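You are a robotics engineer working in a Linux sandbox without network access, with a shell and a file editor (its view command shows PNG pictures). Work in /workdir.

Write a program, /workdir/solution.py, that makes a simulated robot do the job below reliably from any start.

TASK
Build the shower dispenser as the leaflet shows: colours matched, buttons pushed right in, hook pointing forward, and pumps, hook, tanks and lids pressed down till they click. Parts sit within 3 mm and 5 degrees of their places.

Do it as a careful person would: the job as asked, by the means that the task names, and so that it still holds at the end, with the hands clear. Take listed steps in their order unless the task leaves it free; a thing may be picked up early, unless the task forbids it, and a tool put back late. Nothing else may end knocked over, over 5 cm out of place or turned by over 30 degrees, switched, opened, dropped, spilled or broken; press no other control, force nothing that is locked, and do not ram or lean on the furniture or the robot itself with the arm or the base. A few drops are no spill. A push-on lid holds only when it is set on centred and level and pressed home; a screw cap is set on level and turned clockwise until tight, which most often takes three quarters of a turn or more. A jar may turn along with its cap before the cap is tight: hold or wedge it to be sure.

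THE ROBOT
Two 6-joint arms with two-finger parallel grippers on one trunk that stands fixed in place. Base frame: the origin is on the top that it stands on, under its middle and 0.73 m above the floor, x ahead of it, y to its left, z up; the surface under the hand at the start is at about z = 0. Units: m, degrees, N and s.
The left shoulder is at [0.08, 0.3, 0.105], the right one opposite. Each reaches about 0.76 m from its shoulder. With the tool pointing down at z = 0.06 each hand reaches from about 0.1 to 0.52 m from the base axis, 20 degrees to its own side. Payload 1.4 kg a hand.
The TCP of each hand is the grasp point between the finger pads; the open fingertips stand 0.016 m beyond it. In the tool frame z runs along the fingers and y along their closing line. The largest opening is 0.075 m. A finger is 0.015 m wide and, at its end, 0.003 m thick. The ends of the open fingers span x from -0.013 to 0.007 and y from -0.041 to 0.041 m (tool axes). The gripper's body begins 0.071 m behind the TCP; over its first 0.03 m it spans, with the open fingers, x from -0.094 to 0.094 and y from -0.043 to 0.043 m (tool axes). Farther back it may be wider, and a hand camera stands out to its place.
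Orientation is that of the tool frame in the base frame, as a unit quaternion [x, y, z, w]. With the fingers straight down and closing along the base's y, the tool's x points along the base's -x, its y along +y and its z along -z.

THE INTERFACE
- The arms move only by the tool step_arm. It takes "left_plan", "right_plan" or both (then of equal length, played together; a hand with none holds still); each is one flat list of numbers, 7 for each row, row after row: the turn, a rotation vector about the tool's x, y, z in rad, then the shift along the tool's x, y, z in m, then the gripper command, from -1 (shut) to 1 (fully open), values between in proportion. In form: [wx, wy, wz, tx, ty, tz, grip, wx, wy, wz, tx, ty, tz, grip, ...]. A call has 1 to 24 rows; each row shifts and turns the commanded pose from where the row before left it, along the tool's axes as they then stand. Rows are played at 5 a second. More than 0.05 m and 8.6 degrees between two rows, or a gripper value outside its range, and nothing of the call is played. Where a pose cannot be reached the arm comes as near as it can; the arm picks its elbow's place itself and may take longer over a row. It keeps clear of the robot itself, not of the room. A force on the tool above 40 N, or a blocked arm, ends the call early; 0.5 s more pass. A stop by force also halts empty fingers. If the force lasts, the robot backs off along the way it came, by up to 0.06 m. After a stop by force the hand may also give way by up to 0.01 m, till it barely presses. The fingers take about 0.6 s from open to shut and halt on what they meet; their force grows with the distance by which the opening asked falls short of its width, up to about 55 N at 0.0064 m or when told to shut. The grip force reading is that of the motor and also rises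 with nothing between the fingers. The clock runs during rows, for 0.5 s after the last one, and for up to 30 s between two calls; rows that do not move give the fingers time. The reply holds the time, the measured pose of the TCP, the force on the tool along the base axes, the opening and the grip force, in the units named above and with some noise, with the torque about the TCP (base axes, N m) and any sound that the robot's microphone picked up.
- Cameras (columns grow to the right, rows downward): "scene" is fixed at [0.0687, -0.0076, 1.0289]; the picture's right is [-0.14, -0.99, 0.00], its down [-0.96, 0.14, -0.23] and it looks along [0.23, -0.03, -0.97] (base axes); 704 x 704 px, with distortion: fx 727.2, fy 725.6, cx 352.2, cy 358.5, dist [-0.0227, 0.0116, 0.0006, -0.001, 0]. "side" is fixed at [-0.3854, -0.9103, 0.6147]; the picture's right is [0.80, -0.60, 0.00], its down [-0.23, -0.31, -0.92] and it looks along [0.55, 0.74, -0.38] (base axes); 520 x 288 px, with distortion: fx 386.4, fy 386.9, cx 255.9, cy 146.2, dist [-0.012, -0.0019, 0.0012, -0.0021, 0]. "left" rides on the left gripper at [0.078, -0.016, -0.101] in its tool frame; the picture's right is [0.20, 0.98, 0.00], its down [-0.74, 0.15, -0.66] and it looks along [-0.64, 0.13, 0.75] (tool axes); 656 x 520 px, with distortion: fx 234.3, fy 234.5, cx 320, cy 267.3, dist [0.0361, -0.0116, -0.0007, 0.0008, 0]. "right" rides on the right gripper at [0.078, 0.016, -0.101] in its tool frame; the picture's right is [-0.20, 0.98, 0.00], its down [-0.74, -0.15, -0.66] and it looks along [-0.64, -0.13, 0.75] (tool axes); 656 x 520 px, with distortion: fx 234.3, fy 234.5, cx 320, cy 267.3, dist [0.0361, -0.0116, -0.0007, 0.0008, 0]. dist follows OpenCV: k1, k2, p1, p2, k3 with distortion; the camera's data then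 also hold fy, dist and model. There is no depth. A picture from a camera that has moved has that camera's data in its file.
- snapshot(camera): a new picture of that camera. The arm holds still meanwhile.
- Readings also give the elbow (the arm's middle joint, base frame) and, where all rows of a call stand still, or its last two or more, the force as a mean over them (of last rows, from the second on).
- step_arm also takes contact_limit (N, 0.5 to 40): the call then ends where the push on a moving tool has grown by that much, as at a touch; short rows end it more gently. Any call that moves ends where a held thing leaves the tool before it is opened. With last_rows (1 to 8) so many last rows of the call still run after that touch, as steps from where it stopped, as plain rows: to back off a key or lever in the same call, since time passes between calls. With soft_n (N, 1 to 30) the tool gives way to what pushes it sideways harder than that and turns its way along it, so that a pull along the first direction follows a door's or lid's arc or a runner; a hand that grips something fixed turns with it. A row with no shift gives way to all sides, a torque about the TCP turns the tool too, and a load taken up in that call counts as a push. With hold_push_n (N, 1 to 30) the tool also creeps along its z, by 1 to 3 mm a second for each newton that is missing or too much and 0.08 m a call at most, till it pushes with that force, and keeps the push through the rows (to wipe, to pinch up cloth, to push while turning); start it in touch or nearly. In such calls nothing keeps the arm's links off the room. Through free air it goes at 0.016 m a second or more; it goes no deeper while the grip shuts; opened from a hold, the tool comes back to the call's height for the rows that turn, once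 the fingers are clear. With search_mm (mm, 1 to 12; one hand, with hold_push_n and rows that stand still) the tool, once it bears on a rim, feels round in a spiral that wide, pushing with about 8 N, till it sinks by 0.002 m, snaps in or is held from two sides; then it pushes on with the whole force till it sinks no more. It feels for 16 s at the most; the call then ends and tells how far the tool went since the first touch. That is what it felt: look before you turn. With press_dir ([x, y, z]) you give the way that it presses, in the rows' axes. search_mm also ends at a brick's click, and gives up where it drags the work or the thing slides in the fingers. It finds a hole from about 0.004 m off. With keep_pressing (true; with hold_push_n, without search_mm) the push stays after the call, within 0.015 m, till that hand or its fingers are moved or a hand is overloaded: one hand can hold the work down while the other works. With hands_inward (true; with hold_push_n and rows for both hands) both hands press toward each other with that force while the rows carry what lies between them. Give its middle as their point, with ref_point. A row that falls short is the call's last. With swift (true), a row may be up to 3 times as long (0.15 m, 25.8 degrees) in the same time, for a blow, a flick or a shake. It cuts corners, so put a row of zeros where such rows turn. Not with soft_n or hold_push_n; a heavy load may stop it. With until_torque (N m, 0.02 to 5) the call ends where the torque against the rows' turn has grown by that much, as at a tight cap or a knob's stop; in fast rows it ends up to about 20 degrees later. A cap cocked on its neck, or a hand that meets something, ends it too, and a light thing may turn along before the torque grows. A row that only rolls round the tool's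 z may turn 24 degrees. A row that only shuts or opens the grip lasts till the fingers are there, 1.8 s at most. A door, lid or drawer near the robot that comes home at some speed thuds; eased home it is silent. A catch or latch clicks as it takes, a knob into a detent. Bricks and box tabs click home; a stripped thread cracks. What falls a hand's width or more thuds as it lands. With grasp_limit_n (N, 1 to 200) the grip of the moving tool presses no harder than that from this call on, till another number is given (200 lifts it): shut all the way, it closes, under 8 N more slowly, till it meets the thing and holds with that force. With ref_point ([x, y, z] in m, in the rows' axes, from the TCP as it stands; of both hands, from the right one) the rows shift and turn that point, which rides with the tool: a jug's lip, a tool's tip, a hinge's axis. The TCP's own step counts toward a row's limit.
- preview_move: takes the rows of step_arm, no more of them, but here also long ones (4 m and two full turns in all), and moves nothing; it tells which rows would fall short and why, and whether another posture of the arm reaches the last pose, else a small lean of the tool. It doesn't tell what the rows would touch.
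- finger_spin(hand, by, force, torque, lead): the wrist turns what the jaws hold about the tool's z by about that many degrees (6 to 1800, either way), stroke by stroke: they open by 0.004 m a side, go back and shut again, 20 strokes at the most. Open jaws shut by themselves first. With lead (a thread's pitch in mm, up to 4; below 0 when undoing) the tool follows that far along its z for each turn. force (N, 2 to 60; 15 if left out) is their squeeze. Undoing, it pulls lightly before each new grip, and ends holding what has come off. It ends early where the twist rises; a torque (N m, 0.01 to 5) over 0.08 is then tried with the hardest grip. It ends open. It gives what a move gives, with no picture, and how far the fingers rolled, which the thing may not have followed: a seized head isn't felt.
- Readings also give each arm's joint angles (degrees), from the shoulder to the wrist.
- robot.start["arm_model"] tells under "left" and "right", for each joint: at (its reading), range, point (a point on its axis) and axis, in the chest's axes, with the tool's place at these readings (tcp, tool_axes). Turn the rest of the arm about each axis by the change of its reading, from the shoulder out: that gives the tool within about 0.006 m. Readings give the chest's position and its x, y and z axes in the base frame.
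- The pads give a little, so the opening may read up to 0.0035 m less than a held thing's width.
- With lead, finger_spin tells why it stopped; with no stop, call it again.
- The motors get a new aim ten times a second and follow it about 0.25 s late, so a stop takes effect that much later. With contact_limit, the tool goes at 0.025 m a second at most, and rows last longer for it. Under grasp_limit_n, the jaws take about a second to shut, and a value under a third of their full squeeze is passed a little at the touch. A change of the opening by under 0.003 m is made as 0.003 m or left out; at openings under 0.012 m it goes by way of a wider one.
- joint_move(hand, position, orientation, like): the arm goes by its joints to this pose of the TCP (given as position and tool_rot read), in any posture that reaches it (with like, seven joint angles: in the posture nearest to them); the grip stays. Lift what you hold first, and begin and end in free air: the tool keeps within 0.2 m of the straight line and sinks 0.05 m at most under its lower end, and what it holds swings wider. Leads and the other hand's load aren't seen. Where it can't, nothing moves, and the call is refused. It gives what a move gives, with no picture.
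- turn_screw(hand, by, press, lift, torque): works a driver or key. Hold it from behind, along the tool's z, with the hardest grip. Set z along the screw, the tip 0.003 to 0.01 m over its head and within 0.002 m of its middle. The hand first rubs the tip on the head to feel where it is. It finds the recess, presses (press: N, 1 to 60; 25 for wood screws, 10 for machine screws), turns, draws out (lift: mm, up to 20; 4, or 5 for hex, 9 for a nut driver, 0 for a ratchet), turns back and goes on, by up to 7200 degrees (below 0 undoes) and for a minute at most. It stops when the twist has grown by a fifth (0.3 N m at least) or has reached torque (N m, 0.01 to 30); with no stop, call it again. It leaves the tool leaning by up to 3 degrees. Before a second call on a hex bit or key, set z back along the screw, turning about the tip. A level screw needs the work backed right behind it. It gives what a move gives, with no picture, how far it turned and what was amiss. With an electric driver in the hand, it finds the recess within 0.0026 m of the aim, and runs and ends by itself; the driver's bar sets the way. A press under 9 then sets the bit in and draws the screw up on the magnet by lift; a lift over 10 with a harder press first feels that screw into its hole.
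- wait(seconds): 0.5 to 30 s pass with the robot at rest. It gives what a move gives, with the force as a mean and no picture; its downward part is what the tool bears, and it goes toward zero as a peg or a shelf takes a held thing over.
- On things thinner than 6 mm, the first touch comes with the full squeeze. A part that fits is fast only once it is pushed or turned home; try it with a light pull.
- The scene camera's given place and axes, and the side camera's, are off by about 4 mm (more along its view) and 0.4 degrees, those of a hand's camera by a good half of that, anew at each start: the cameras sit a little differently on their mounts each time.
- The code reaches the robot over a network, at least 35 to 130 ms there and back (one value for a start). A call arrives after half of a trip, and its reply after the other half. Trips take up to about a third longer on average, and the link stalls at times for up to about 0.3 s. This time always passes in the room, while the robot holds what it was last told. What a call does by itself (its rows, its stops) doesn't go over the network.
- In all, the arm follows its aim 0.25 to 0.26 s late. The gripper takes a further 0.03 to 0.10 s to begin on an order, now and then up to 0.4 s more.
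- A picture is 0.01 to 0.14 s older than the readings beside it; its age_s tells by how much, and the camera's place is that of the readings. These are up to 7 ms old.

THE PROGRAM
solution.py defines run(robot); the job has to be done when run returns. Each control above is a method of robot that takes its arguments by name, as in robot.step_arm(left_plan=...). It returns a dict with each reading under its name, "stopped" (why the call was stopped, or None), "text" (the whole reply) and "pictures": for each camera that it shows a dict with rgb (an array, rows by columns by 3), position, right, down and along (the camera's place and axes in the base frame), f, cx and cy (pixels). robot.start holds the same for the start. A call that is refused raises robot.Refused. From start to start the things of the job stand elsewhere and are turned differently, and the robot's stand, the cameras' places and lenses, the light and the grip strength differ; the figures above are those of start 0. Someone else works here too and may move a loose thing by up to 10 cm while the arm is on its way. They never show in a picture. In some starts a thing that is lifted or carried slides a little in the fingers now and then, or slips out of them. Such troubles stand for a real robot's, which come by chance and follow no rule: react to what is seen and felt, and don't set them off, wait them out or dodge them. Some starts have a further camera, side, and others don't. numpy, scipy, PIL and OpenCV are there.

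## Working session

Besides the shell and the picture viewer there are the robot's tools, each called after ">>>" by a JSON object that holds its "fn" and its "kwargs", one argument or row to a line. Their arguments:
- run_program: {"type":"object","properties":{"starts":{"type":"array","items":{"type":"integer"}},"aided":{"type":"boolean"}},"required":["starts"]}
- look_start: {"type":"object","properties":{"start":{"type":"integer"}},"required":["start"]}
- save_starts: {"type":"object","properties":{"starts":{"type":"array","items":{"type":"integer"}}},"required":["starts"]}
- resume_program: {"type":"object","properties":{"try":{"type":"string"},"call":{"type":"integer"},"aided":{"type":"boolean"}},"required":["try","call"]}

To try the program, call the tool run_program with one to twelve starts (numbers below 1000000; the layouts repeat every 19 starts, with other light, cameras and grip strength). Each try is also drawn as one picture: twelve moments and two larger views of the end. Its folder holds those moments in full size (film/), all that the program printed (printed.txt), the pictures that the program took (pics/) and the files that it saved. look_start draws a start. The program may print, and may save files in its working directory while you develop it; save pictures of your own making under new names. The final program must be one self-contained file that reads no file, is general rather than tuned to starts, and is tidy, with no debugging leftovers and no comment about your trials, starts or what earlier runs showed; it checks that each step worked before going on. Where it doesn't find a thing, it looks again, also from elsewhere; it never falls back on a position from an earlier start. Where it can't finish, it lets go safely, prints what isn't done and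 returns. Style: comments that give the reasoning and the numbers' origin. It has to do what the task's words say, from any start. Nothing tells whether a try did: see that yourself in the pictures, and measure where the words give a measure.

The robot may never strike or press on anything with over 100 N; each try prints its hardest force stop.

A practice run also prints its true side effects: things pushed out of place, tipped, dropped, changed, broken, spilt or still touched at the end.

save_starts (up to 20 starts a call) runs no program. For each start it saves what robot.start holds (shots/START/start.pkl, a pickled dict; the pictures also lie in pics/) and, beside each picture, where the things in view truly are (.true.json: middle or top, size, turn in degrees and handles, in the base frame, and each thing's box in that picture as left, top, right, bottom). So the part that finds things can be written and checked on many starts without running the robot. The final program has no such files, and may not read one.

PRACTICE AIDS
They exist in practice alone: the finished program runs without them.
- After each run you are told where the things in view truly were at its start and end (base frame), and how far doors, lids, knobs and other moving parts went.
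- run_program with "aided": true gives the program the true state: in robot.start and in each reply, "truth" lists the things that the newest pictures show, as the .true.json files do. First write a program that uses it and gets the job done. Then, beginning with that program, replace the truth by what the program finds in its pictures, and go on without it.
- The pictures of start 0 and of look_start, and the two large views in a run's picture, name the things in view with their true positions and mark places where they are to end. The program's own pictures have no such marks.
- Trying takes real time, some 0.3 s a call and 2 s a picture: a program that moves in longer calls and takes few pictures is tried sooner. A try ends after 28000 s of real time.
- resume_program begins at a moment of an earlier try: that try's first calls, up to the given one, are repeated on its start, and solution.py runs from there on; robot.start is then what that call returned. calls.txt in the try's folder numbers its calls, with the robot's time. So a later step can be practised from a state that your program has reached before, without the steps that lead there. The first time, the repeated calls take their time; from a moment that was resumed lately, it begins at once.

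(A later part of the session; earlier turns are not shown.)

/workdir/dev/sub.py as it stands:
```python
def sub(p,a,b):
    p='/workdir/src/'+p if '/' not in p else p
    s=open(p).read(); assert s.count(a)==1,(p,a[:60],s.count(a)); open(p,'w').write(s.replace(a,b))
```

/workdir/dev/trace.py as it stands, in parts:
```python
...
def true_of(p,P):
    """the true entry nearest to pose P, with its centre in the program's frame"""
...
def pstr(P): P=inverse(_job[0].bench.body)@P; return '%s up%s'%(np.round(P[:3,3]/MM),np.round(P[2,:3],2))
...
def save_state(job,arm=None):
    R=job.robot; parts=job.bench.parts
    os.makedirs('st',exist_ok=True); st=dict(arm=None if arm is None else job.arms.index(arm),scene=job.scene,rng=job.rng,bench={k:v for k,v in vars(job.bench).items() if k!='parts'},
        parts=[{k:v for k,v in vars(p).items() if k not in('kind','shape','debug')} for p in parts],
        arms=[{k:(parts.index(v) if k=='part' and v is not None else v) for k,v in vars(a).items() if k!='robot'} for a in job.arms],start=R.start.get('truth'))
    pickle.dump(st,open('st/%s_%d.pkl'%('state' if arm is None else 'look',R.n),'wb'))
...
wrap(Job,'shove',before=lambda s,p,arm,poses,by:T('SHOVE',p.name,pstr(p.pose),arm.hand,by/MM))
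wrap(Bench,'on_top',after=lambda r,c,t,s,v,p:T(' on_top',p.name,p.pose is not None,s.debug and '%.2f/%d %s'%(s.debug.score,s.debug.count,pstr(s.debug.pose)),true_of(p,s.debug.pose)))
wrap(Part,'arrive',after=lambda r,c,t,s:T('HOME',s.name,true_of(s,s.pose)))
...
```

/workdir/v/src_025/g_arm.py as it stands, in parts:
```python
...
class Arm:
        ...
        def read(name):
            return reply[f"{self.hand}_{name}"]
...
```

```bash
cd /workdir; sed -n 288,332p src/i_job.py; cat src/h_plan.py
```

```text
            part.pose, part.held, part.handled = None, True, True
            arm.glide(self.hover(arm, here, tool, arm.load()))
        self.look(arm, doubtful=self.bench.may_lean(part, here.pose))
        return arm

    def shove(self, part, arm, poses, by):
        self.park(but=arm)
        arm.opening, pose = 0, part.pose
        self.move(arm, arm.solve(poses[0]))
        if part in self.bench.review(self.look(arm), True):
            self.lose(part, "is not where it was")
        if apart(pose, part.pose)[0] < 6 * MM:  # else the stroke must be planned anew
            with self.way_out(arm, poses[0]):
                for tool in poses:
                    arm.glide(tool, 4 * MM)
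            part.pose = shift(by) @ pose

    def deliver(self, plan, arm):
        """Take the held part to its next station, planned anew if it has shifted on the way."""
        for _ in range(3):
            station = plan.place(arm)
            pose, grasp = station.pose, arm.grasp
            if station.seat is None:
                self.move(arm, arm.solve(self.hover(arm, station, pose @ grasp, arm.load())))
            else:
                self.move(arm, arm.solve(shift(station.lead[-1]) @ pose @ grasp))
            self.look(arm)
            far, turn = apart(grasp, arm.grasp)
            if far < 3 * MM and turn < 5 * DEG:
                break
        (self.set_down if station.seat is None else self.insert)(arm, station)
        return station

    def let_go(self, arm, station):
        part, tool = arm.part, arm.tool()
        part.pose, part.held, arm.part = tool @ inverse(arm.grasp), False, None
        arm.set_fingers(arm.width + OPENING)
        arm.opening = station.opening(arm, tool, arm.width)
        arm.glide(self.hover(arm, station, tool), 6 * MM)

    def set_down(self, arm, station):
        part, tool = arm.part, station.pose @ arm.grasp
        # If it lands too soon in two places, it lies otherwise in the fingers than it seems.
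        arm.landings += 1
        lower = arm.glide if arm.landings < 3 else arm.nose_in


# --------------------------------------------------------------------------
# Planning: which hand takes a part how, and whether it is set down on the way.
# --------------------------------------------------------------------------

OPENING = 7 * MM  # the least by which the fingers open beyond a part
REGRASP = 1.5     # the cost of setting a part down; a plain, roomy grasp costs about 0.3
SHALLOW = 1       # the cost of taking a part 3 mm higher, so that the fingertips clear what it lies by
SHOVE = 9         # the cost of shoving a part along the ground
FIRM, LIGHT = 36, 6  # N, as commanded: for most catches, and for a button, which only slides
BEHIND = ([0, -100, 0], [150, 110, 100])  # of the body: a part that toppled there would be hard to take
TIPS = block([-7, -3, 16], [6, 3, 16]) * MM  # corners of the shut fingers' end


def effort(arm, tools, path, gap, boxes):
    """What it costs to take each tool pose through shifts (steps x poses x 3); inf if it can't be."""
    q = arm.solve(shift(path) @ tools)
    margin, cost = limit_gap(q).min(0), np.full(len(tools), np.inf)
    ok = margin > 2 * DEG
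    if ok.any():
        gaps = arm.gaps(q[:, ok], np.broadcast_to(gap, ok.shape)[ok], boxes + arm.neighbour).min(0)
        # The ground's height is surer than the places of things, so it may come nearer.
        ground, things = gaps[:, :2].min(1), gaps[:, 2:].min(1)
        lean = np.arccos(np.clip(-tools[ok, 2, 2], -1, 1))
        failed = length(q[:, ok, None] - arm.shunned).min(0)
        # The robot itself may stop a hand 1.5 cm before it would touch its own arm.
        total = (2 * np.exp(-margin[ok] / (6 * DEG)) + 0.6 * (lean / (60 * DEG)) ** 2
                 + 1.5 * np.exp(-abs(ground) / (2 * MM)) + 3 * np.exp(-abs(things) / (3 * MM))
                 + 3 * np.exp(-abs(gaps[:, -1]) / (12 * MM)) + 2 * np.exp(-failed / (20 * DEG)).sum(1))
        cost[ok] = np.where(np.minimum(ground, things) > 0.3 * MM, total, np.inf)
    return cost


def slanted(way):
    """The body stands loose in its jig. A push on a button that slants down by over
    11 degrees passes under the jig's back lip, and does not tip the body over it."""
    return unit(way - 0.27 * Z)


def leaning(most):
    """Turns of a tool that leans from straight down by less than so many degrees."""
    yaw, lean, roll = np.mgrid[0:360:20, 0:most:5, 0:360:30].reshape(3, -1) * DEG
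    return about(Z, yaw) @ about(Y, np.pi - lean) @ about(Z, roll - yaw)


def nearby(boxes, point):
    """The ground, and the boxes that a hand at this point, or its arm, could touch."""
    gaps = box_gaps(point[None], 0, boxes)
    return [one for k, (one, gap) in enumerate(zip(boxes, gaps))
            if k < 2 or gap < 0.16 or box_corners(*one)[:, 2].max() > 0.09]


class Station:
    """A pose in which a part is taken up or let go: on the ground, or part way into a seat."""

    def __init__(self, kind, pose, boxes, entry=None):
        self.kind, self.seat, self.pose = kind, None, pose
        self.out, self.lead = Z, np.zeros((0, 3))
        self.ahead = 0  # the cost of using it, and of what is still to come after it
        if entry is not None:
            self.seat, self.out, self.ahead = pose, -pose[:3, :3] @ kind.way, 2 * entry
            self.depth, lead = kind.entries[entry]
            self.pose = shift(self.out * (kind.travel - self.depth)) @ pose
            self.lead = self.out * self.depth + lead @ pose[:3, :3].T
        self.boxes = nearby(boxes, pose[:3, 3])

    def clear(self, tools):
        """How far a tool must draw back for its fingertips to be 25 mm clear of the part."""
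        top = max((box_corners(self.pose @ pose, half) @ self.out).max() for pose, half in self.kind.boxes)
        return np.maximum(top - (carry(tools, TIPS) @ self.out).min(-1) + 25 * MM, 35 * MM)

    def options(self, arm, grasps, widths):
        """Tool poses and their costs, for each grasp and each twin of the part's pose."""
        tools = self.pose @ self.kind.twins @ grasps[:, None]
        # No finger gets under a part, so the fingers close within 20 degrees of level.
        some = (abs(tools[..., 2, 1]) < 0.35) & (tools[..., 2, 2] < 0.1)
        cost = np.full(some.shape, np.inf)
        if some.any():
            back = np.linspace(0, self.clear(tools[some]), 4)[..., None] * self.out
            path = np.vstack([back, self.lead[:, None] + 0 * back[:1]])
            gap = np.broadcast_to(widths[:, None] + OPENING, some.shape)[some]
            cost[some] = effort(arm, tools[some], path, gap, self.boxes)
        if self.seat is not None:
            # A camera is least sure along its line of sight, so that should run the way in.
            sight = unit((tools @ arm.mount)[..., :3, 3] - self.pose[:3, 3])
            cost += (between(sight, self.out) / (60 * DEG)) ** 2 * 2.2 * MM / self.kind.slack
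            ray = self.pose[:3, 3] + sight[..., None, :] * np.arange(40, 110, 15)[:, None] * MM
            cost += box_gaps(ray, 6 * MM, self.boxes).min(-1) < 0  # and nothing should stand in it
        return tools, cost

    def costs(self, arms):
        """For each arm and each of the kind's grasps."""
        return np.array([self.options(arm, self.kind.grasps, self.kind.widths)[1].min(1) for arm in arms])

    def opening(self, arm, tool, width):
        """The gap that leaves the fingers as much room inside as outside, up to 12 mm."""
        q = arm.solve(shift(np.linspace(0, self.clear(tool), 4)[:, None] * self.out) @ tool)
        gaps = np.minimum(width + np.arange(OPENING, 25 * MM, MM), FULL_GAP)
        outside = arm.gaps(q[:, None] + np.zeros((len(gaps), 6)), gaps, self.boxes)
        sound = outside[..., :2].min((0, 2)) > outside[:, 0, :2].min() - 0.5 * MM
        return gaps[(np.minimum(outside[..., 2:].min((0, 2)), (gaps - width) / 2) * sound).argmax()]


class Plan:
    """The cheapest ways for a part to its seat, straight or by free places on the board.

    Given boxes to keep free, the part is only to be laid aside, anywhere outside them.
    Given another part to ignore, the plan is for when that one has gone.
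    """

    def __init__(self, bench, arms, part, keep_free=None, ignore=None):
        self.bench, self.arms, self.part, self.kind = bench, arms, part, part.kind
        self.boxes, self.stages = bench.obstacles(part, ignore), []
        self.keep_free, self.without = keep_free, (part, ignore)
        if keep_free is None:
            self.goals = [Station(self.kind, seat, self.boxes, entry) for seat in bench.seats(part)
                          for entry in range(len(self.kind.entries))]
        else:
            self.goals = list(self.places(keep_free, 0))
        # For each arm and grasp, the cost from holding the part to having it at a goal.
        self.held = np.full((len(arms), len(self.kind.grasps)), np.inf)
        for goal in self.goals:
            self.held = np.minimum(self.held, goal.costs(arms) + goal.ahead)

    def places(self, keep_free, most):
        """Stations at eight roomy spots on the board. Near the body, a hand's place is surest."""
        boxes, balls = self.boxes[2:] + keep_free + [box(*BEHIND, self.bench.body)], self.kind.balls
        grid = np.mgrid[-110:125:10, -320:350:10, 20:21].reshape(3, -1).T
        edge = np.minimum(grid - BOARD[0], BOARD[1] - grid)[:, :2].min(1) * MM
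        spots = carry(self.bench.body, grid * MM)
        room = np.minimum(box_gaps(spots[:, None], 0, boxes).min(-1), edge + 20 * MM)
        room = np.minimum(room, 0.07) - 0.03 * length(grid) * MM
        for _ in range(8):
            spot, remote = spots[room.argmax()], length(grid[room.argmax()]) / 330
            room[length(spots - spot) < 0.09] = -1
            for rest, period, unusual in (one for one in self.kind.rests if one[2] <= most):
                for pose in shift([*spot[:2], BOARD_TOP * MM]) @ self.kind.lying(rest, period, 30):
                    middles = carry(pose, balls[:, :3])
                    if self.bench.height(middles).all() and box_gaps(middles, balls[:, 3], boxes).min() > 8 * MM:
                        station = Station(self.kind, pose, self.boxes)
                        station.ahead = remote ** 2 + unusual
                        yield station

    def widen(self):
        """Also allow for setting the part down, up to three times."""
        if self.stages:
            return
        self.stages = list(self.places([], 10))
        costs = np.array([stage.costs(self.arms) for stage in self.stages]).reshape(-1, *self.held.shape)
        own = REGRASP + np.array([stage.ahead for stage in self.stages])
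        for _ in range(3):
            ahead = own + (costs + self.kind.costs + self.held).min((1, 2))
            self.held = np.minimum(self.held, (costs + ahead[:, None, None]).min(0, initial=np.inf))
        for stage, cost in zip(self.stages, ahead):
            stage.ahead = cost

    def pick(self, near=None):
        """The best way to take the part: cost, arm, tool pose, grasp number and station."""
        best = self.pick_at(0, near)
        if best[0] > 2 * REGRASP + SHALLOW:
            best = min(best, self.pick_at(3 * MM, near), key=lambda choice: choice[0])
        return best

    def pick_at(self, lift, near):
        here = Station(self.kind, shift(lift * Z) @ self.part.pose, self.bench.obstacles(*self.without))
        tools, costs = (np.array(column) for column in zip(*[
            here.options(arm, self.kind.grasps, self.kind.widths) for arm in self.arms]))
        if near is not None:  # a hand that is there already is worth something
            turn = apart(near.tool(), tools[self.arms.index(near)])[1]
            costs[self.arms.index(near)] -= 0.6 * (turn < 15 * DEG)
        if (costs.min(2) + self.held).min() > REGRASP + 1:
            self.widen()
        costs = costs + (self.kind.costs + self.held)[..., None]
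        best = np.unravel_index(costs.argmin(), costs.shape)
        return costs[best] + SHALLOW * (lift > 0), self.arms[best[0]], tools[best], best[1], here

    def slides(self):
        """The shifts of 4 or 8 cm that are free for the part, each with the cost of taking it there."""
        part, balls = self.part, self.kind.balls
        for by in np.vstack([turns(24)[:, :3, 0] * distance for distance in (0.04, 0.08)]):
            poses = shift(np.linspace(0, by, 6)) @ part.pose
            gaps = box_gaps(carry(poses, balls[:, :3]), balls[:, 3], self.boxes[2:]).min(1)
            grounds = self.bench.height(np.vstack([part.pose[:3, 3], carry(poses[-1], part.shape.corners)]))
            if gaps[1:].min() > min(gaps[0], 3 * MM) and gaps[-1] > 8 * MM and np.ptp(grounds) == 0:
                # It will roll or turn on the way, so there should be room to take it either way round.
                costs = [(Station(self.kind, shift(end[:3, 3]) @ about(Z, turn * DEG) @ rigid(end[:3, :3]), self.boxes)
                          .costs(self.arms) + self.held).min() for end in poses[-1:] for turn in (-45, 0, 45)]
                if np.isfinite(costs[1]):
                    yield np.minimum(costs, 20).mean() + 10 * length(by), by

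    def shove(self):
        """The best stroke of the shut fingers for a part that is hard to take: cost, arm, tool poses, shift."""
        part, middle = self.part, self.part.pose[:3, 3]
        self.widen()
        choices = [(np.inf, None, None, None)]
        for ahead, by in sorted(self.slides(), key=lambda slide: slide[0]):
            if ahead > min(choice[0] for choice in choices):
                break
            # The tips come down 14 mm behind the part, and keep 8 mm over the ground.
            run_up = unit(by) * (((middle - part.corners()) @ unit(by)).max() + 14 * MM)
            start = np.r_[(middle - run_up)[:2], self.bench.height(middle) + 8 * MM]
            tools = shift(start) @ leaning(45) @ shift(-TIPS.mean(0))
            up, stroke = (part.corners()[:, 2].max() + 25 * MM - start[2]) * Z, by + 10 * MM * unit(by)
            path, boxes = np.array([up, 0 * up, stroke, 0.8 * stroke + up]), nearby(self.boxes, middle)
            for arm in self.arms:
                cost = ahead + sum(effort(arm, tools, np.linspace(a, b, 3)[:, None], 0, boxes + more) / 3
                                   for a, b, more in zip(path, path[1:], (part.boxes(), [], [])))
                choices.append((cost.min(), arm, shift(path) @ tools[cost.argmin()], by))
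        return min(choices, key=lambda choice: choice[0])

    def place(self, arm):
        """The station that the part goes to, as it truly lies in the hand; at worst, back."""
        for _ in range(2):
            stations = self.goals + self.stages
            costs = np.array([station.options(arm, arm.grasp[None], np.array([arm.width]))[1][0]
                              + min(station.ahead, 50) for station in stations])
            if np.isfinite(costs).any():
                number, twin = np.unravel_index(costs.argmin(), costs.shape)
                arm.grasp = self.kind.twins[twin] @ arm.grasp
                return stations[number]
            self.widen()
        return Station(self.kind, arm.taken_at @ inverse(arm.grasp), self.boxes)


class Push:
    """The best pose of an arm at the end of pushing a part home, and the point that pushes."""

    def __init__(self, arm, kind, seat, boxes):
        self.arm, self.way = arm, seat[:3, :3] @ kind.way
        self.width = 2 * kind.half[0] if kind is TANK else 0
        if self.width:  # a tank is open above, so it is pushed by its walls
            tools = (seat @ kind.twins[:, None] @ kind.grasps).reshape(-1, 4, 4)
            tools = tools[(tools[:, 2, 2] < -0.5) & (tools[:, 2, 3] > seat[2, 3] + 15 * MM)]
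            spot, self.gap = seat[:3, 3], self.width + OPENING
            self.rise = (spot[2] + kind.half[2] - tools[:, 2, 3].min()) + 30 * MM
        else:
            tools = leaning(75)
            tools = tools[between(tools[:, :3, 2], self.way) < (88 if kind is BUTTON else 58) * DEG]
            spot, self.gap = carry(seat, -kind.nose[None])[0], 0
            self.rise = kind.travel - kind.entries[-1][0] + 25 * MM
            # The corner or edge of the tips that leads is put on the spot.
            corners = carry(tools, TIPS)
            depth = corners @ self.way
            weight = np.exp((depth - depth.max(1, keepdims=True)) / (0.7 * MM))
            leading = (corners * weight[..., None]).sum(1) / weight.sum(1, keepdims=True)
            tools = shift(spot - leading - self.way * (depth.max(1) - leading @ self.way)[:, None]) @ tools
            balls = carry(inverse(seat) @ tools, hand_points(0))  # nothing else may touch first
            tools = tools[box_gaps(balls, HAND_BALLS[:, 3], kind.boxes).min(1) > -MM]
        slant = between(tools[:, :3, 2], self.way)
        path = np.linspace(-self.rise, 0, 4)[:, None, None] * self.way + np.zeros((len(tools), 3))
        cost = effort(arm, tools, path, self.gap, nearby(boxes, spot)) + (slant / (60 * DEG)) ** 2
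        points, ok = carry(inverse(tools), spot[None])[:, 0], np.isfinite(cost)
        if ok.any():
            q = arm.solve(tools[ok])
            lead = leads(q + arm.offset, points[ok], slanted(self.way) * (LIGHT if kind is BUTTON else FIRM))
            cost[ok] += 2 * (abs(lead).max(1) / MOST_LEAD) ** 3 + 3 * (limit_gap(q + lead) < 0)
        self.cost, self.tool, self.point = cost.min(), tools[cost.argmin()], points[cost.argmin()]

    def before(self, distance):
        return shift(-distance * self.way) @ self.tool
```

```bash
cd /workdir; cat src/f_bench.py
```

```text
# --------------------------------------------------------------------------
# The bench: where everything is, as far as the pictures have shown it.
# --------------------------------------------------------------------------

BODY, LEAFLET = body_shape(), leaflet_shape()
LEAFLET_LEAN = about(Y, 30 * DEG)
BOARD = ([-136, -347, 0], [144, 373, BOARD_TOP])
# The scene camera's pole, which leans back from its foot, and the arms' feet and columns.
POLE = [box([-50, -50, 0], [50, 50, 45]), box([-40, -40, 0], [40, 40, 110]),
        box([-30, -30, 0], [30, 30, 700], shift(0.08 * Z) @ about(Y, -25 * DEG))]
STANDS = [box([x0, 300 * side - wide, 0], [x1, 300 * side + wide, z]) for side in (1, -1)
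          for x0, x1, wide, z in ((18, 102, 112, 52), (22, 98, 38, 100))]
LEVEL = spread([0.3, 0.3, 4], [3, 3, 0.3])  # how unsure a part is that lies flat,
TIPPED = spread([7, 7, 4], [3, 3, 4])       # and one that may lean on something
FOUND = 0.42                                # true fits score 0.5 to 0.9, false ones under 0.35
FAINT = 0.28                                # enough, in glare or blur, where a part is expected


def box_corners(pose, half):
    return carry(pose, block(-half, half))


class Bench:
    def __init__(self):
        self.body, self.leaflet, self.clutter = None, None, []
        self.ghosts = []  # kinds and places that a close look has shown to be empty
        self.parts = [Part(PUMP) for _ in COLOURS] + [Part(HOOK)] + [
            Part(kind, colour) for kind in (BUTTON, TANK, LID) for colour in COLOURS]

    # ----- What is where

    def of(self, kind):
        return [part for part in self.parts if part.kind is kind]

    def others(self, *without):
        return [part for part in self.parts if part.pose is not None and part not in without]

    def ground(self):
        return [box([-500, -900, -50], [900, 900, 0]), box(*BOARD, self.body)]

    def fixtures(self):
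        body = [([FRONT, -111, 0], [40.5, 111, DECK]), ([36.5, -85, 0], [40.5, 107, PLATE_TOP]),
                ([-52, 88, 0], [53, 122, 20]), ([-52, -122, 0], [53, -88, 20])]  # the last two: its jig
        if self.leaflet is None:  # then all that is behind the board is kept clear
            leaflet = box([0, -400, 0], [150, 400, 304], self.body @ shift(0.16 * X) @ LEAFLET_LEAN)
        else:
            leaflet = box([-5, -210, 0], [150, 210, 304], self.leaflet)
        return [box(*corners, self.body) for corners in body] + [leaflet] + POLE + STANDS + self.clutter

    def obstacles(self, *without):
        """Every box, the table and the board first."""
        return self.ground() + self.fixtures() + [one for part in self.others(*without)
                                                  for one in part.boxes()]

    def solids(self, *without):
        """What may hide a part."""
        return placed(BODY, self.body) + [one for part in self.others(*without)
                                          for one in placed(part.shape, part.pose)]

    def height(self, points):
        """Of the ground under these points."""
        local = carry(inverse(self.body), np.atleast_2d(points))[:, :2] / MM
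        return ((local > BOARD[0][:2]) & (local < BOARD[1][:2])).all(1) * BOARD_TOP * MM

    def seats(self, part):
        """The free places where this part belongs."""
        columns = [BAY[part.colour]] if part.colour else BAY.values() if part.kind is PUMP else [0]
        seats = [self.body @ shift(part.kind.seat + y * MM * Y) for y in columns]
        taken = [other.seat for other in self.parts if other.seat is not None and other is not part]
        return [seat for seat in seats if not any(np.allclose(seat, one) for one in taken)]

    def uppermost(self):
        """The parts in seats that no other one sits on."""
        seated = [part for part in self.parts if part.seat is not None]
        steps = [[other.seat[:3, 3] - part.seat[:3, 3] for other in seated] for part in seated]
        return [part for part, row in zip(seated, steps) if not any(z > MM > np.hypot(x, y) for x, y, z in row)]

    # ----- Finding things

    def find_body(self, view):
        """Its pink stripe is tried on every pink patch of about that size."""
        stripe, fits = np.array([-29.5, BAY["pink"], DECK]) * MM, []
        for points, area in view.blobs("pink", stripe[2], np.ones(view.size[::-1], np.uint8)):
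            if 200 < area / MM ** 2 < 1200:
                poses = shift(points.mean(0)) @ turns(120) @ shift(-stripe)
                fits += [fit([view], BODY, pose, spread([0.1, 0.1, 2], [4, 4, 3]))
                         for pose in sweep(view, BODY, poses, (6 * MM, 6 * MM))[:1]]
        best = max(fits, key=lambda one: one.score, default=None)
        if best is not None and best.score > FOUND:
            heading = np.arctan2(best.pose[1, 0], best.pose[0, 0])
            self.body = shift(best.pose[:3, 3] * [1, 1, 0]) @ about(Z, heading)
        return self.body is not None

    def locate(self, view, sigma, frame):
        """Correct a view's pose by the body and the parts that are home in it."""
        home = [part for part in self.parts if part.home]
        shape = BODY.joined((part.shape, inverse(self.body) @ part.pose) for part in home)
        rest = [one for part in self.others(*home) for one in placed(part.shape, part.pose)]
        return fit([view], shape, self.body, sigma, frame, rest)

    def find_surroundings(self, view):
        """The leaflet, somewhere behind the board, and the cloth beside it."""
        poses = self.body @ shift(0.18 * X) @ about(Z, np.arange(-24, 25, 2) * DEG) @ LEAFLET_LEAN
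        fits = [fit([view], LEAFLET, pose, spread([0.1, 0.5, 1.5], [5, 5, 0.3]), solids=self.solids())
                for pose in sweep(view, LEAFLET, poses, (0.06, 0.18), self.solids())[:2]]
        best = max(fits, key=lambda one: one.score, default=None)
        if best is not None and best.score > 0.3:
            self.leaflet = best.pose
        for points, area in view.blobs("yellow", 0.025, self.work_area(view)):
            if area > 0.06 ** 2:
                middle, size, angle = cv2.minAreaRect(points[:, :2].astype(np.float32))
                # Its ragged, soft fringe may be brushed; the heap is up to 7 cm high.
                self.clutter.append((shift([*middle, 0.03]) @ about(Z, angle * DEG),
                                     np.r_[np.multiply(size, 0.4), 0.03]))

    def work_area(self, view):
        middle = self.body[1, 3]
        return view.outline(block([0.03, middle - 0.62, 0], [0.68, middle + 0.62, 0.001]))

    def unexplained(self, view):
        """The pixels of the work area that no known thing covers."""
        known = [box_corners(*one) for one in self.fixtures()[:2] + STANDS]
        known += [part.corners() for part in self.others()]
        if self.leaflet is not None:
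            known.append(carry(self.leaflet, LEAFLET.corners))
        covered = np.max([view.outline(corners) for corners in known], 0)
        return self.work_area(view) & (1 - cv2.dilate(covered, np.ones((3, 3), np.uint8)))

    def lay(self, view, part, pose):
        """Move a pose along the line of sight until the part just touches the ground."""
        ray = pose[:3, 3] - view.pose[:3, 3]
        points = carry(pose, np.vstack([part.shape.points, part.shape.corners]))
        return shift(ray * (self.height(points) - points[:, 2]).max() / min(ray[2], -0.03)) @ pose

    def level(self, view, part, guess):
        """The pose nearest to a guess in which a part lies flat, along the line of sight."""
        up = guess[:3, :3] @ part.kind.nearest_rest(guess)[0]
        righting = spin(unit(np.cross(up, Z)) * np.arccos(min(up[2], 1)))
        flat = shift(guess[:3, 3]) @ righting @ rigid(guess[:3, :3])
        ray, lowest = flat[:3, 3] - view.pose[:3, 3], carry(flat, part.shape.corners)[:, 2].min()
        # It lies on the ground under its middle, unless it would then reach well into the board.
        for ground in (self.height(flat[:3, 3])[0], BOARD_TOP * MM):
            pose = shift(ray * (ground - lowest) / min(ray[2], -0.03)) @ flat
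            if self.height(carry(pose, 0.75 * part.shape.corners)).max() <= ground:
                break
        return pose

    def over_edge(self, part, pose):
        """The way off the board, if a part lies across its edge or within 6 mm outside it."""
        beyond = (carry(inverse(self.body) @ pose, part.shape.corners)[:, None, :2] / MM
                  - np.array(BOARD)[:, :2]) * [[-1], [1]]
        if beyond.max() > 0 and beyond.max((1, 2)).min() < 6:
            return self.body[:3, :3] @ [-X, -Y, X, Y][beyond.max(0).argmax()]

    def may_lean(self, part, pose):
        balls = part.kind.balls
        touching = box_gaps(carry(pose, balls[:, :3]), balls[:, 3], self.obstacles(part)[2:]).min() < 0
        return touching or self.over_edge(part, pose) is not None

    def refit(self, view, part, guess):
        """Fit a loose part near a guess: lying flat, unless leaning explains it better."""
        solids, level = self.solids(part), self.level(view, part, guess)
        if carry(guess, part.shape.corners)[:, 2].min() > (DECK - 20) * MM:  # it is up on the body
            return fit([view], part.shape, guess, spread(3, 2), solids=solids)
        flat = fit([view], part.shape, level, LEVEL, solids=solids)
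        if part.kind in (PUMP, HOOK, TANK):  # most of their edges fit just as well the wrong way round
            support = [view.support(part.shape, flat.pose @ flip, solids) for flip in FLIPS]
            if max(support) > support[0] + 4:
                flip = FLIPS[np.argmax(support)]
                guess, level = guess @ flip, flat.pose @ flip
                flat = fit([view], part.shape, level, LEVEL, solids=solids)
        if not self.may_lean(part, flat.pose):
            return flat
        starts, outward = [guess], self.over_edge(part, flat.pose)
        if outward is not None:
            tilts = about(np.cross(Z, outward), np.array([10, 20, 30]) * DEG)
            starts += [self.lay(view, part, shift(flat.pose[:3, 3]) @ tilt @ rigid(flat.pose[:3, :3]))
                       for tilt in tilts]
        rough = (fit([view], part.shape, start, TIPPED, solids=solids) for start in starts)
        tipped = max((fit([view], part.shape, self.lay(view, part, one.pose), spread(2, [1.5, 1.5, 0.7]), solids=solids)
                      for one in rough), key=lambda one: one.merit)
        # A part across the board's edge is as likely to lean as not, and one that leant will still do so.
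        lead = -0.03 if apart(level, guess)[1] > 6 * DEG else 0.12 if outward is None else 0.03
        return tipped if tipped.score > flat.score + lead else flat

    def mistrust(self, part, pose):
        """What is taken off a fit's score for an odd rest, and where such a part was sought in vain."""
        ghosts = sum(name == part.kind.name and length(place - pose[:3, 3]) < 0.02 for name, place in self.ghosts)
        return 0.15 * ghosts + np.interp(part.kind.nearest_rest(pose)[1], (0, 0.1, 6), (0, 0.05, 0.1))

    def in_seat(self, view, part, seat):
        """The best fit of a part anywhere along its way into a seat."""
        kind, out = part.kind, -seat[:3, :3] @ part.kind.way
        if kind is HOOK:  # chrome on the white deck has no look of its own
            view.blind = np.ones_like(view.blind)
        sigma, solids = spread(1.5, 0.6 + 3 * abs(kind.way)), self.solids(part)
        return max((fit([view], part.shape, shift(out * proud) @ seat, sigma, solids=solids)
                    for proud in np.arange(0, kind.travel, 5 * MM)), key=lambda one: one.merit)

    def on_top(self, view, part):
        """Look for a part that may have fallen onto the deck or onto the tanks."""
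        kind, solids, fits = part.kind, self.solids(part), []
        tanks = [tank.corners()[:, 2].max() for tank in self.of(TANK) if tank.seat is not None]
        known = [(BODY, self.body)] + [(other.shape, other.pose) for other in self.others(part)]
        for level in [DECK * MM] + tanks[:1]:
            for rest, period, _ in kind.rests:
                poses = self.body @ shift(level * Z) @ kind.lying(rest, period, 10)
                for pose in sweep(view, part.shape, poses, (0.04, 0.11))[:2]:
                    found = fit([view], part.shape, pose, spread([5, 5, 4], [3, 3, 2]), solids=solids)
                    # Edges that it would hide, and that are seen all the same, speak against it.
                    hidden = sum(view.support(*one, []) - view.support(*one, placed(part.shape, found.pose))
                                 for one in known)
                    found.score -= self.mistrust(part, found.pose) + max(hidden, 0) / max(found.count, 1)
                    fits.append(found)
        best = max(fits, key=lambda one: one.merit, default=None)
        self.debug = best
        if best is not None and best.score > FOUND + 0.05 and best.merit > 8:
            part.pose = best.pose

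    def candidates(self, view, part, allowed):
        """Fits of a part to the unexplained patches of its colour, likeliest first."""
        kind, solids, fits = part.kind, self.solids(part), []
        face = np.prod(np.sort(2 * kind.half)[1:])
        if not part.colour:  # the arms have black and grey pieces too
            allowed = allowed & (1 - view.foreign)
        # Pale wood is nearly grey, so grey must be beyond doubt. A standing pump shows little black.
        looks = [(part.colour, 0.5)] if part.colour else [("grey", 0.75)] + [("black", 0.5)] * (kind is PUMP)
        for points, area in (blob for look, least in looks
                             for blob in view.blobs(look, BOARD_TOP * MM + kind.half.min(), allowed, least)):
            if not 0.08 < area / face < 6:
                continue
            span = np.minimum(np.ptp(points[:, :2], axis=0) / 3 + kind.half.max() / 2, 0.055)
            under = self.height(points.mean(0))[0]
            for rest, period, _ in (one for one in kind.rests if one[2] < 1 or part.handled):
                poses = kind.lying(rest, period, 10)
                spot = view.at_height(view.project(points.mean(0)), under + poses[0, 2, 3])[0]
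                for pose in sweep(view, part.shape, shift([*spot[:2], under]) @ poses, span, solids)[:2]:
                    found = fit([view], part.shape, pose, LEVEL, solids=solids)
                    found.score -= self.mistrust(part, found.pose)
                    fits.append(found)
        return sorted(fits, key=lambda one: -one.merit)

    def find_parts(self, view):
        """Look for the parts that have no place. Large ones go first and hide their pixels."""
        tried = {}
        for part in sorted(self.parts, key=lambda part: -np.ptp(part.kind.corners, axis=0).prod()):
            if part.pose is not None or part.held:
                continue
            allowed = self.unexplained(view)
            if part.name not in tried:
                tried[part.name] = self.candidates(view, part, allowed)
            fits = [one for one in tried[part.name] if one.count > 12
                    and sample(allowed, view.project(one.pose[None, None, :3, 3])).all()]
            fits = [self.refit(view, part, one.pose) for one in fits[:3] if one.merit >= 0.7 * fits[0].merit]
            for one in fits:
                one.score -= self.mistrust(part, one.pose)
            best = max(fits, key=lambda one: one.merit, default=None)
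            if best is not None and best.score > FOUND and best.merit > 8:
                part.pose = best.pose
            part.debug = [round(one.score, 2) for one in fits]

    def review(self, view, close):
        """Check the loose parts in plain sight. Returns those that are nowhere in this view."""
        doubtful = []
        for part in [part for part in self.others() if part.seat is None]:
            sight = view.sees(carry(part.pose, part.shape.points), self.solids(part)).mean()
            if sight < 0.6 or close and length(part.pose[:3, 3] - view.pose[:3, 3]) > 0.28:
                continue
            found = self.refit(view, part, part.pose)
            if close and part.kind is BUTTON:  # only from close by can its 38 mm be told from its 36 mm
                turned = self.refit(view, part, part.pose @ turns(4)[1])
                if turned.score > found.score + part.bias:
                    found = turned
                part.bias = max(part.bias, 0.08)
            if close and part.kind is LID and abs(found.pose[2, 2]) > 0.8:  # or which way up a lid is
                turned = self.refit(view, part, found.pose @ FLIPS[1])
                if turned.score > found.score + (-0.1 if found.pose[2, 2] < 0 else 0.13 if part.handled else 1):
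                    found = turned
            part.debug = found.score
            if found.score > FAINT and (close or apart(found.pose, part.pose)[0] > 5 * MM):
                part.pose = found.pose
            # While a tank is missing, what passes for its button may be its label.
            suspect = part.kind is BUTTON and any(tank.colour == part.colour and tank.pose is None
                                                  and not tank.held for tank in self.of(TANK))
            if found.score < FOUND or suspect:
                doubtful.append((part, part.pose, found.score))
                part.pose = None
        self.find_parts(view)
        doubtful = [(part, pose, score) for part, pose, score in doubtful if part.pose is None]
        for part, pose, _ in doubtful:
            if box_gaps(pose[None, :3, 3], 0, self.obstacles()[2:]).min() > 0:  # not inside something else
                part.pose = pose
        return [part for part, _, score in doubtful if score <= FAINT or part.pose is None]
```

```bash
cd /workdir; cat dev/x5.py dev/x10.py dev/tr.sh dev/looks.py dev/load.py dev/t66.py dev/t67.py; ls runs | tail -30; cat src/e_kit.py
```

```text
class Cap(BaseException): pass
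def _cap(s,*a):
    if s.robot.time>2900: raise Cap()
wrap(Job,'attempt',before=_cap)
def run(robot):
    R=Rec(robot); _tr[:]=[open('trace.txt','w'),R]; job=_job[0]=Job(R); t0=time.time()
    T('START',time.strftime('%H:%M:%S'))
    try: job.work(); T('DONE')
    except BaseException: T(traceback.format_exc()); print('failed',traceback.format_exc().splitlines()[-1])
    try: job.finish(); job.picture('scene')
    except BaseException: T(traceback.format_exc())
    T('END real %.0f cpu %.0f'%(time.time()-t0,time.process_time()))
exec(open('/workdir/dev/x5.py').read().replace('2900','3300'))
# dev only: let go of held parts on the way, to try the recovery
_dice=[None]; _dropped=[]
_follow=Arm.follow
def _travel(s,waypoints,_old=Arm.travel):
    if _dice[0] is None: _dice[0]=np.random.default_rng(int(s.robot.start['pictures']['scene']['rgb'].sum()))
    d=_dice[0]
    if s.part is None or len(_dropped)>=5 or s.part in _dropped or d.random()>0.27: return _old(s,waypoints)
    def follow(path):
        del s.follow
        _follow(s,path[:max(1,int(len(path)*min(1,d.uniform(0.05,1.25))))]); _dropped.append(s.part)
        T('DROP',s.part.name,pstr(s.tool()@inverse(s.grasp)))
        s.set_fingers(s.width+0.012); s.set_fingers(0); s.give_up('was stopped (the held thing left the tool)')
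    s.follow=follow; _old(s,waypoints)
Arm.travel=_travel
#!/bin/bash
# tr.sh RUN [from] [to] : compact trace
awk -v a=${2:-0} -v b=${3:-99999} '{if ($1 ~ /^[0-9]+$/) n=$1} n+0>=a && n+0<=b' /workdir/runs/$1/trace.txt | grep -v "TEXT head pan" | grep -v "reg .* True" | grep -v "review .* lost \[\] missing \[\]" | sed -E 's/^ *([0-9]+) +[0-9.]+ /\1 /; s/ +/ /g; s/\[ /[/g; s/ \]/]/g; s/\. / /g; s/\.\]/]/g; s/ [0-9.]+s / /; s/ [0-9.]+s$//' | cut -c1-220
"""python3 looks.py RUN n1 n2 ... : redo these looks with the present code (n = number of the snapshot call)"""
from load import *
import rec,load
exec(open('trace.py').read(),vars(load)); from load import *; from load import _tr,_job
def redo(d,n,L=None):
    R=rec.Replay(d) if L is None else L; R.n=n-1; _tr[:]=[None,R]
    job=load_state(R,f'{d}/st/look_{n-1}.pkl'); load.save_state=lambda *a:None
    return job,job.looker,job.look(job.looker)
def show(job,arm,v,s=1.5,crop=None):
    b=job.bench; items=[(BODY,b.body)]+[(p.shape,p.pose) for p in b.others()]
    im=overlay(v,items,s,gamma=0.7); so=v.solids; v.solids=placed(finger_shape(arm.gap),arm.tool(),-0.5*MM)
    for sh,P,col in ([(arm.part.shape,arm.tool()@inverse(arm.grasp),(0,255,255))] if arm.part else [])+[(finger_shape(arm.gap),arm.tool(),(0,255,0))]:
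        for u in v.edges(sh,P)[2]: cv2.circle(im,tuple(np.round(((u+.5)*s-.5)*16).astype(int)),14,col,-1,cv2.LINE_AA,4)
    v.solids=so
    if crop:
        c=v.project(carry(arm.tool(),np.array([[0,0,0.01]])))[0]*s; x,y=np.clip(c-crop/2,0,np.array(im.shape[1::-1])-crop).astype(int); im=im[y:y+crop,x:x+crop]
    return im
if __name__=='__main__':
    d=sys.argv[1]; R=rec.Replay(d); ims=[]; ns=[int(a) for a in sys.argv[2:] if a.isdigit()]; zoom='z' in sys.argv
    for n in ns: ims.append(show(*redo(d,n,R),*((2.5,600) if zoom else (1.4,None))))
    mont(ims,3 if zoom else 2,'../v/a.png',ns)
import glob,os,pickle,json,time,sys
_src=''.join(open(f).read() for f in sorted(glob.glob('/workdir/src/*.py')))
open('/tmp/core_%d.py'%os.getuid(),'w').write(_src)
exec(compile(_src,'/tmp/core_%d.py'%os.getuid(),'exec'))
from mont import mont
np.set_printoptions(suppress=True,linewidth=170,precision=2)
def read_pose(r,h): return rigid(Rotation.from_quat(r[h+'_tool_rot']).as_matrix(),r[h+'_position'])
def overlay(view,items,s=2,crop=None,solids=(),gamma=0.8):
    im=cv2.resize((255*(view.rgb/255)**gamma).astype(np.uint8),None,fx=s,fy=s,interpolation=cv2.INTER_CUBIC); U=[]
    for k,(sh,T) in enumerate(items):
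        _,_,px,_=view.edges(sh,T,solids); U.append(px)
        for u in px: cv2.circle(im,tuple(np.round(((u+.5)*s-.5)*16).astype(int)),14,(255,0,0) if k==0 else (255,255,0),-1,cv2.LINE_AA,4)
    if crop and len(U[0]):
        c=(U[0].min(0)+U[0].max(0))/2*s; x,y=np.clip(c-crop/2,0,np.array(im.shape[1::-1])-crop).astype(int); im=im[y:y+crop,x:x+crop]
    return im
def sixs(v): return '['+' '.join('%6.2f'%a for a in np.r_[v[:3]/DEG,v[3:]/MM])+']'
def tracing():
    """call as: exec(tracing())"""
    return "import rec,load,glob\nexec(open('/workdir/dev/trace.py').read(),vars(load))\nfrom load import *\nfrom load import _tr,_job"
from looks import *
from load import _tr,_job
import glob
def scene_after(R,n):
    for k in range(n+1,len(R.L)):
        nm,kk,r=R.L[k]
        if nm=='snapshot' and kk['camera']=='scene': return k,rec.unpack(r)
def test(run,states,names=None):
    d='../runs/'+run; R=rec.Replay(d); _tr[:]=[None,R]
    for n in states:
        job=load_state(R,f'{d}/st/state_{n}.pkl'); k,r=scene_after(R,n); R.truth=r.get('truth') or R.truth; R.n=k
        v=View(r['pictures']['scene'],job.scene); b=job.bench; seen=set()
        for p in b.parts:
            if p.seat is None and (p.name in names if names else p.kind.name not in seen) or (names and p.name in names):
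                seen.add(p.kind.name); old=p.pose,p.seat; p.pose=p.seat=None; t=time.time(); b.on_top(v,p); p.pose,p.seat=old
if __name__=='__main__':
    test('023_start80',[615],['green lid'])
    for run in ('023_start84','023_start75'):
        st=sorted(int(f.split('_')[-1][:-4]) for f in glob.glob(f'../runs/{run}/st/state_*'))
        test(run,st[::7])
from t66 import *
from load import _tr,_job
d='../runs/024_start81'; R=rec.Replay(d); _tr[:]=[None,R]
for n in (38,166,209):
    job=load_state(R,f'{d}/st/state_{n}.pkl'); b=job.bench; R.n=n
    k,r=scene_after(R,n); R.truth=r['truth']; R.n=k-1
    if n==38:
        p=b.of(PUMP)[2]; p.pose=None
        v=job.scene_view()
        for f in b.candidates(v,p,b.unexplained(v))[:5]: print(pstr(f.pose),'%.2f/%d'%(f.score,f.count), round(f.merit,1))
        P=b.body@shift(np.array([4,-177,35])*MM); f=fit([v],p.shape,P,LEVEL); print('true',pstr(f.pose),f.score,f.count,f.merit)
        print([(np.round(carry(inverse(b.body),pts.mean(0)[None])/MM),round(a/MM**2)) for pts,a in v.blobs('black',0.024,b.unexplained(v)&(1-v.foreign))])
        cv2.imwrite('../v/a.png',overlay(v,[(p.shape,f.pose)],8,crop=500)[...,::-1])
    for p in b.of(PUMP):
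        if not p.home and p.pose is not None: Plan(b,job.arms,p).pick()
023_start82
023_start83
023_start84
023_start85
023_start86
023_start87
024_start58
024_start61
024_start68
024_start80
024_start81
024_start85
024_start86
024_start87
024_start88
024_start89
024_start90
024_start91
025_start100
025_start101
025_start102
025_start81
025_start92
025_start93
025_start94
025_start95
025_start96
025_start97
025_start98
025_start99


# --------------------------------------------------------------------------
# The kit: how each kind of part can lie, can be held, and goes in.
# --------------------------------------------------------------------------

PAD = 10 * MM  # the spot of the pads that is put on a part, along the tool's z
UPRIGHT, ON_BACK, UPSIDE_DOWN = about(Y, np.array([0, 90, 180]) * DEG)
ON_LEFT, ON_RIGHT = about(X, np.array([-90, 90]) * DEG)
FLIPS = spin(np.pi * np.array([0 * X, X, Y, Z]))  # the turns after which a box fills the same room


class Kind:
    """Lengths are given in mm, and turns in degrees.

    boxes:  corners of the boxes that the part fills, its main one first
    twins:  the turns that leave it the same
    rests:  how it can lie, each with the turn about z after which that repeats, and a cost
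            for being set down so: none for the usual ways, much for those that it only falls in
    grips:  closing axis, point between the pads, and a cost for being less good
    seat:   its middle when home, in the body's frame, with y counted from its column
    way:    the direction in which it goes in
    travel: how far it goes in
    entries: the ways to put it in, the best first: how much of its travel it goes in
            the fingers, and the points by which it comes, counted back from the mouth
    stays:  how far it must be in to stay when it is let go
    slack:  how far beside its seat the play and the chamfers still guide it in
    """

    def __init__(self, name, shape, boxes, twins, rests, grips, seat, way, travel, entries, stays, slack):
        self.name, self.shape, self.twins, self.rests = name, shape, twins, rests
        self.corners = shape(COLOURS[0]).corners
        self.boxes = [box(*corners) for corners in boxes]
        self.half, self.way = self.boxes[0][1], way
        self.seat, self.travel = np.multiply(seat, MM), travel * MM
        self.stays, self.slack = stays * MM, slack * MM
        self.entries = [(depth * MM, np.multiply(lead, MM)) for depth, lead in entries]
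        self.nose = way * (abs(way) @ self.half)  # the middle of the end that goes in first
        self.balls = np.vstack([self.fill(*one) for one in self.boxes])
        holds, known = [], np.zeros((0, 4, 4))
        for axis, point, cost in grips:
            facing = rigid(np.array([np.cross(axis, np.roll(axis, 1)), axis, np.roll(axis, 1)]).T)
            width = 2 * self.half @ abs(axis)
            for angle in np.arange(0, 360, 10) * DEG:
                grasp = shift(np.multiply(point, MM)) @ facing @ about(Y, angle) @ shift(-PAD * Z)
                gaps = box_gaps(carry(grasp, hand_points(width + 2 * MM)), HAND_BALLS[:, 3], self.boxes)
                if gaps.min() > 0.5 * MM and (abs(known - grasp).max((1, 2)) > 1e-4).all():
                    holds.append((grasp, width, cost))
                    known = np.vstack([known, twins @ grasp])
        self.grasps, self.widths, self.costs = (np.array(column) for column in zip(*holds))

    @staticmethod
    def fill(pose, half):
        """Balls that fill a box."""
        count = np.ceil(half / (14 * MM))
        middles = np.array(list(itertools.product(*((2 * np.arange(n) + 1) / n - 1 for n in count))))
        return np.c_[carry(pose, middles * half), np.full(len(middles), 0.85 * length(half / count))]

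    def nearest_rest(self, pose):
        """The part's own axis that would point up if it settled from a pose, and that rest's cost."""
        ups = np.array([rest[2, :3] @ twin[:3, :3].T for rest, *_ in self.rests for twin in self.twins])
        best = (ups @ pose[2, :3]).argmax()
        return ups[best], self.rests[best // len(self.twins)][2]

    def lying(self, rest, period, step):
        """It rests this way at the origin, turned in steps."""
        return shift(-carry(rest, self.corners)[:, 2].min() * Z) @ about(Z, np.arange(0, period, step) * DEG) @ rest


def turns(count):
    return about(Z, np.arange(count) * 2 * np.pi / count)


PUMP = Kind("pump", lambda _: pump_shape(), [([-12, -12, -23], [12, 12, 23])], turns(24),
            rests=[(ON_BACK, 360, 0), (UPRIGHT, 1, 0)],
            grips=[(X, (0, 0, 0), 0), (Z, (0, 0, 0), 0.5), (-Z, (0, 0, 0), 0.5)],
            seat=(HOLE_X, 0, 55), way=-Z, travel=30, entries=[(10, [(0, 0, 25)])], stays=5, slack=2)
BUTTON = Kind("button", button_shape, [([-19, -18, -11], [19, 18, 11])], FLIPS,
              rests=[(UPRIGHT, 180, 0), (ON_BACK, 180, 0.1), (ON_LEFT, 180, 0.1)],
              grips=[(Y, (-12, 0, 0), 0), (Y, (-14, 0, 5), 0.6), (Y, (-16, 0, 8), 1.5),
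                     (X, (0, 0, 0), 0), (Z, (0, 0, 0), 0.1)],
              seat=(-37.5, 0, WINDOW_Z - 0.4), way=X, travel=22, stays=11.5, slack=1.7,
              entries=[(depth, [(-back, 0, 0), (-back, 0, 25)]) for depth, back in ((19, 17), (16, 10), (14, 9))])
HOOK = Kind("hook", lambda _: hook_shape(),
            [([-12, -8, -22], [12, 8, 22]), ([-33, -3, 9], [-12, 3, 15]), ([-37, -3, 9], [-28, 3, 25])],
            turns(1), rests=[(ON_LEFT, 360, 0), (ON_RIGHT, 360, 0), (UPRIGHT, 360, 0), (ON_BACK, 360, 0.1),
                             (about(Y, -58 * DEG), 360, np.inf), (about(Y, 176 * DEG), 360, np.inf)],  # on its wire
            grips=[(way * axis, point, cost) for way in (1, -1) for axis, point, cost in
                   ((Y, (0, 0, 8), 0), (X, (0, 3, -3), 0.1), (X, (0, -3, -3), 0.1), (Z, (2, 0, 0), 0.2))],
            seat=(SLOT[0], SLOT[1], 60), way=-Z, travel=24, entries=[(8, [(0, 0, 25)])], stays=4, slack=1.5)
TANK = Kind("tank", tank_shape, [([-27, -27, -47.5], [27, 27, 47.5])], turns(4),
            rests=[(ON_BACK, 360, 0), (UPRIGHT, 90, 0), (UPSIDE_DOWN, 90, 0.1)],
            grips=[(X, (0, 0, z), cost) for z, cost in ((-28, 0.2), (-8, 0.05), (12, 0), (32, 0.05))],
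            seat=(HOLE_X, 0, DECK + 47.5), way=-Z, travel=16, stays=8, slack=4,
            # The arm may sag by 8 mm on the way, and the tank's edge must pass over the nozzle.
            entries=[(16, [(-12, 0, high), (-65, 0, high + 6)]) for high in (20, 12)])
LID = Kind("lid", lid_shape, [([-27, -27, -9], [27, 27, 9])], turns(4),
           rests=[(UPRIGHT, 90, 0), (UPSIDE_DOWN, 90, np.inf), (ON_BACK, 360, 6)],
           grips=[(X, (0, 0, 6), 0), (X, (0, 0, 0), 1.5)],
           seat=(HOLE_X, 0, DECK + 98), way=-Z, travel=6, entries=[(4, [(0, 0, 22)])], stays=2, slack=2.3)
STEPS = (PUMP, BUTTON, HOOK, TANK, LID)  # the leaflet's order; its step 1 stands in the jig


class Part:
    def __init__(self, kind, colour=None):
        self.kind, self.colour, self.shape = kind, colour, kind.shape(colour)
        self.name = f"{colour} {kind.name}" if colour else kind.name
        self.pose = None     # None while it is held or not found
        self.seat = None     # the seat that it has been put into
        self.home = self.held = self.handled = self.jolted = False
        self.bias = 0        # how much better a button must look turned by 90 degrees to be believed so
        self.attempts = self.presses = 0
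        self.felt = 0        # how proud of its seat it felt at the last push

    def arrive(self):
        self.home, self.pose = True, self.seat

    def boxes(self):
        return [(self.pose @ pose, half) for pose, half in self.kind.boxes]

    def corners(self):
        return carry(self.pose, self.shape.corners)
```

```bash
cd /workdir/dev; python3 - <<'E'
from sub import sub
s=open('trace.py').read()
s=s.replace("if k!='parts'}","if k not in('parts','debug')}")
s=s.replace("s.debug and '%.2f/%d %s'%(s.debug.score,s.debug.count,pstr(s.debug.pose)),true_of(p,s.debug.pose))","s.debug and ('%.2f/%d %s'%(s.debug.score,s.debug.count,pstr(s.debug.pose)),true_of(p,s.debug.pose)))")
open('trace.py','w').write(s)
E
grep -n "DROP\|TROUBLE" ../runs/025_start101/trace.txt | cut -c1-160; tail -5 ../runs/025_start101/printed.txt
```

```text
114: 117  308.4 DROP pump [-99.   3.  74.] up[-0.93 -0.36  0.03]
117: 120  313.3 TROUBLE the left arm was stopped (the held thing left the tool) 
175: 162  414.2 DROP pump [-99.   1.  68.] up[-1.    0.   -0.01]
178: 165  419.1 TROUBLE the left arm was stopped (the held thing left the tool) 
259: 231  583.3 DROP pink button [-86.  20.  93.] up[-0.12  0.08  0.99]
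262: 234  589.0 TROUBLE the right arm was stopped (the held thing left the tool) 
408: 350  864.1 TROUBLE the right arm was stopped (out of reach) 
598: 500 1213.6 DROP blue tank [-65.  76. 171.] up[-0.01 -0.03  1.  ]
601: 503 1218.7 TROUBLE the left arm was stopped (the held thing left the tool) 
637: 530 1289.3 DROP green tank [-57. -51. 149.] up[-0.   -0.01  1.  ]
640: 533 1294.3 TROUBLE the right arm was stopped (the held thing left the tool) 
1014: 812 1842.5 TROUBLE the pink lid does not go into its seat 
1173: 920 2008.2 TROUBLE the pink lid does not go into its seat 
1332:1033 2187.1 TROUBLE the pink lid does not go into its seat 
1491:1148 2374.8 TROUBLE the pink lid does not go into its seat 
1652:1263 2561.1 TROUBLE the pink lid does not go into its seat 
1825:1386 2761.8 TROUBLE the pink lid does not go into its seat 
1997:1508 2959.2 TROUBLE the pink lid does not go into its seat 
2176:1640 3174.8 TROUBLE the pink lid does not go into its seat 
2347:1764 3381.9 TROUBLE the pink lid does not go into its seat 
Setback: the pink lid does not go into its seat.
Setback: the pink lid does not go into its seat.
Setback: the pink lid does not go into its seat.
failed <run_path>.Cap
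Not done: pink lid.
```

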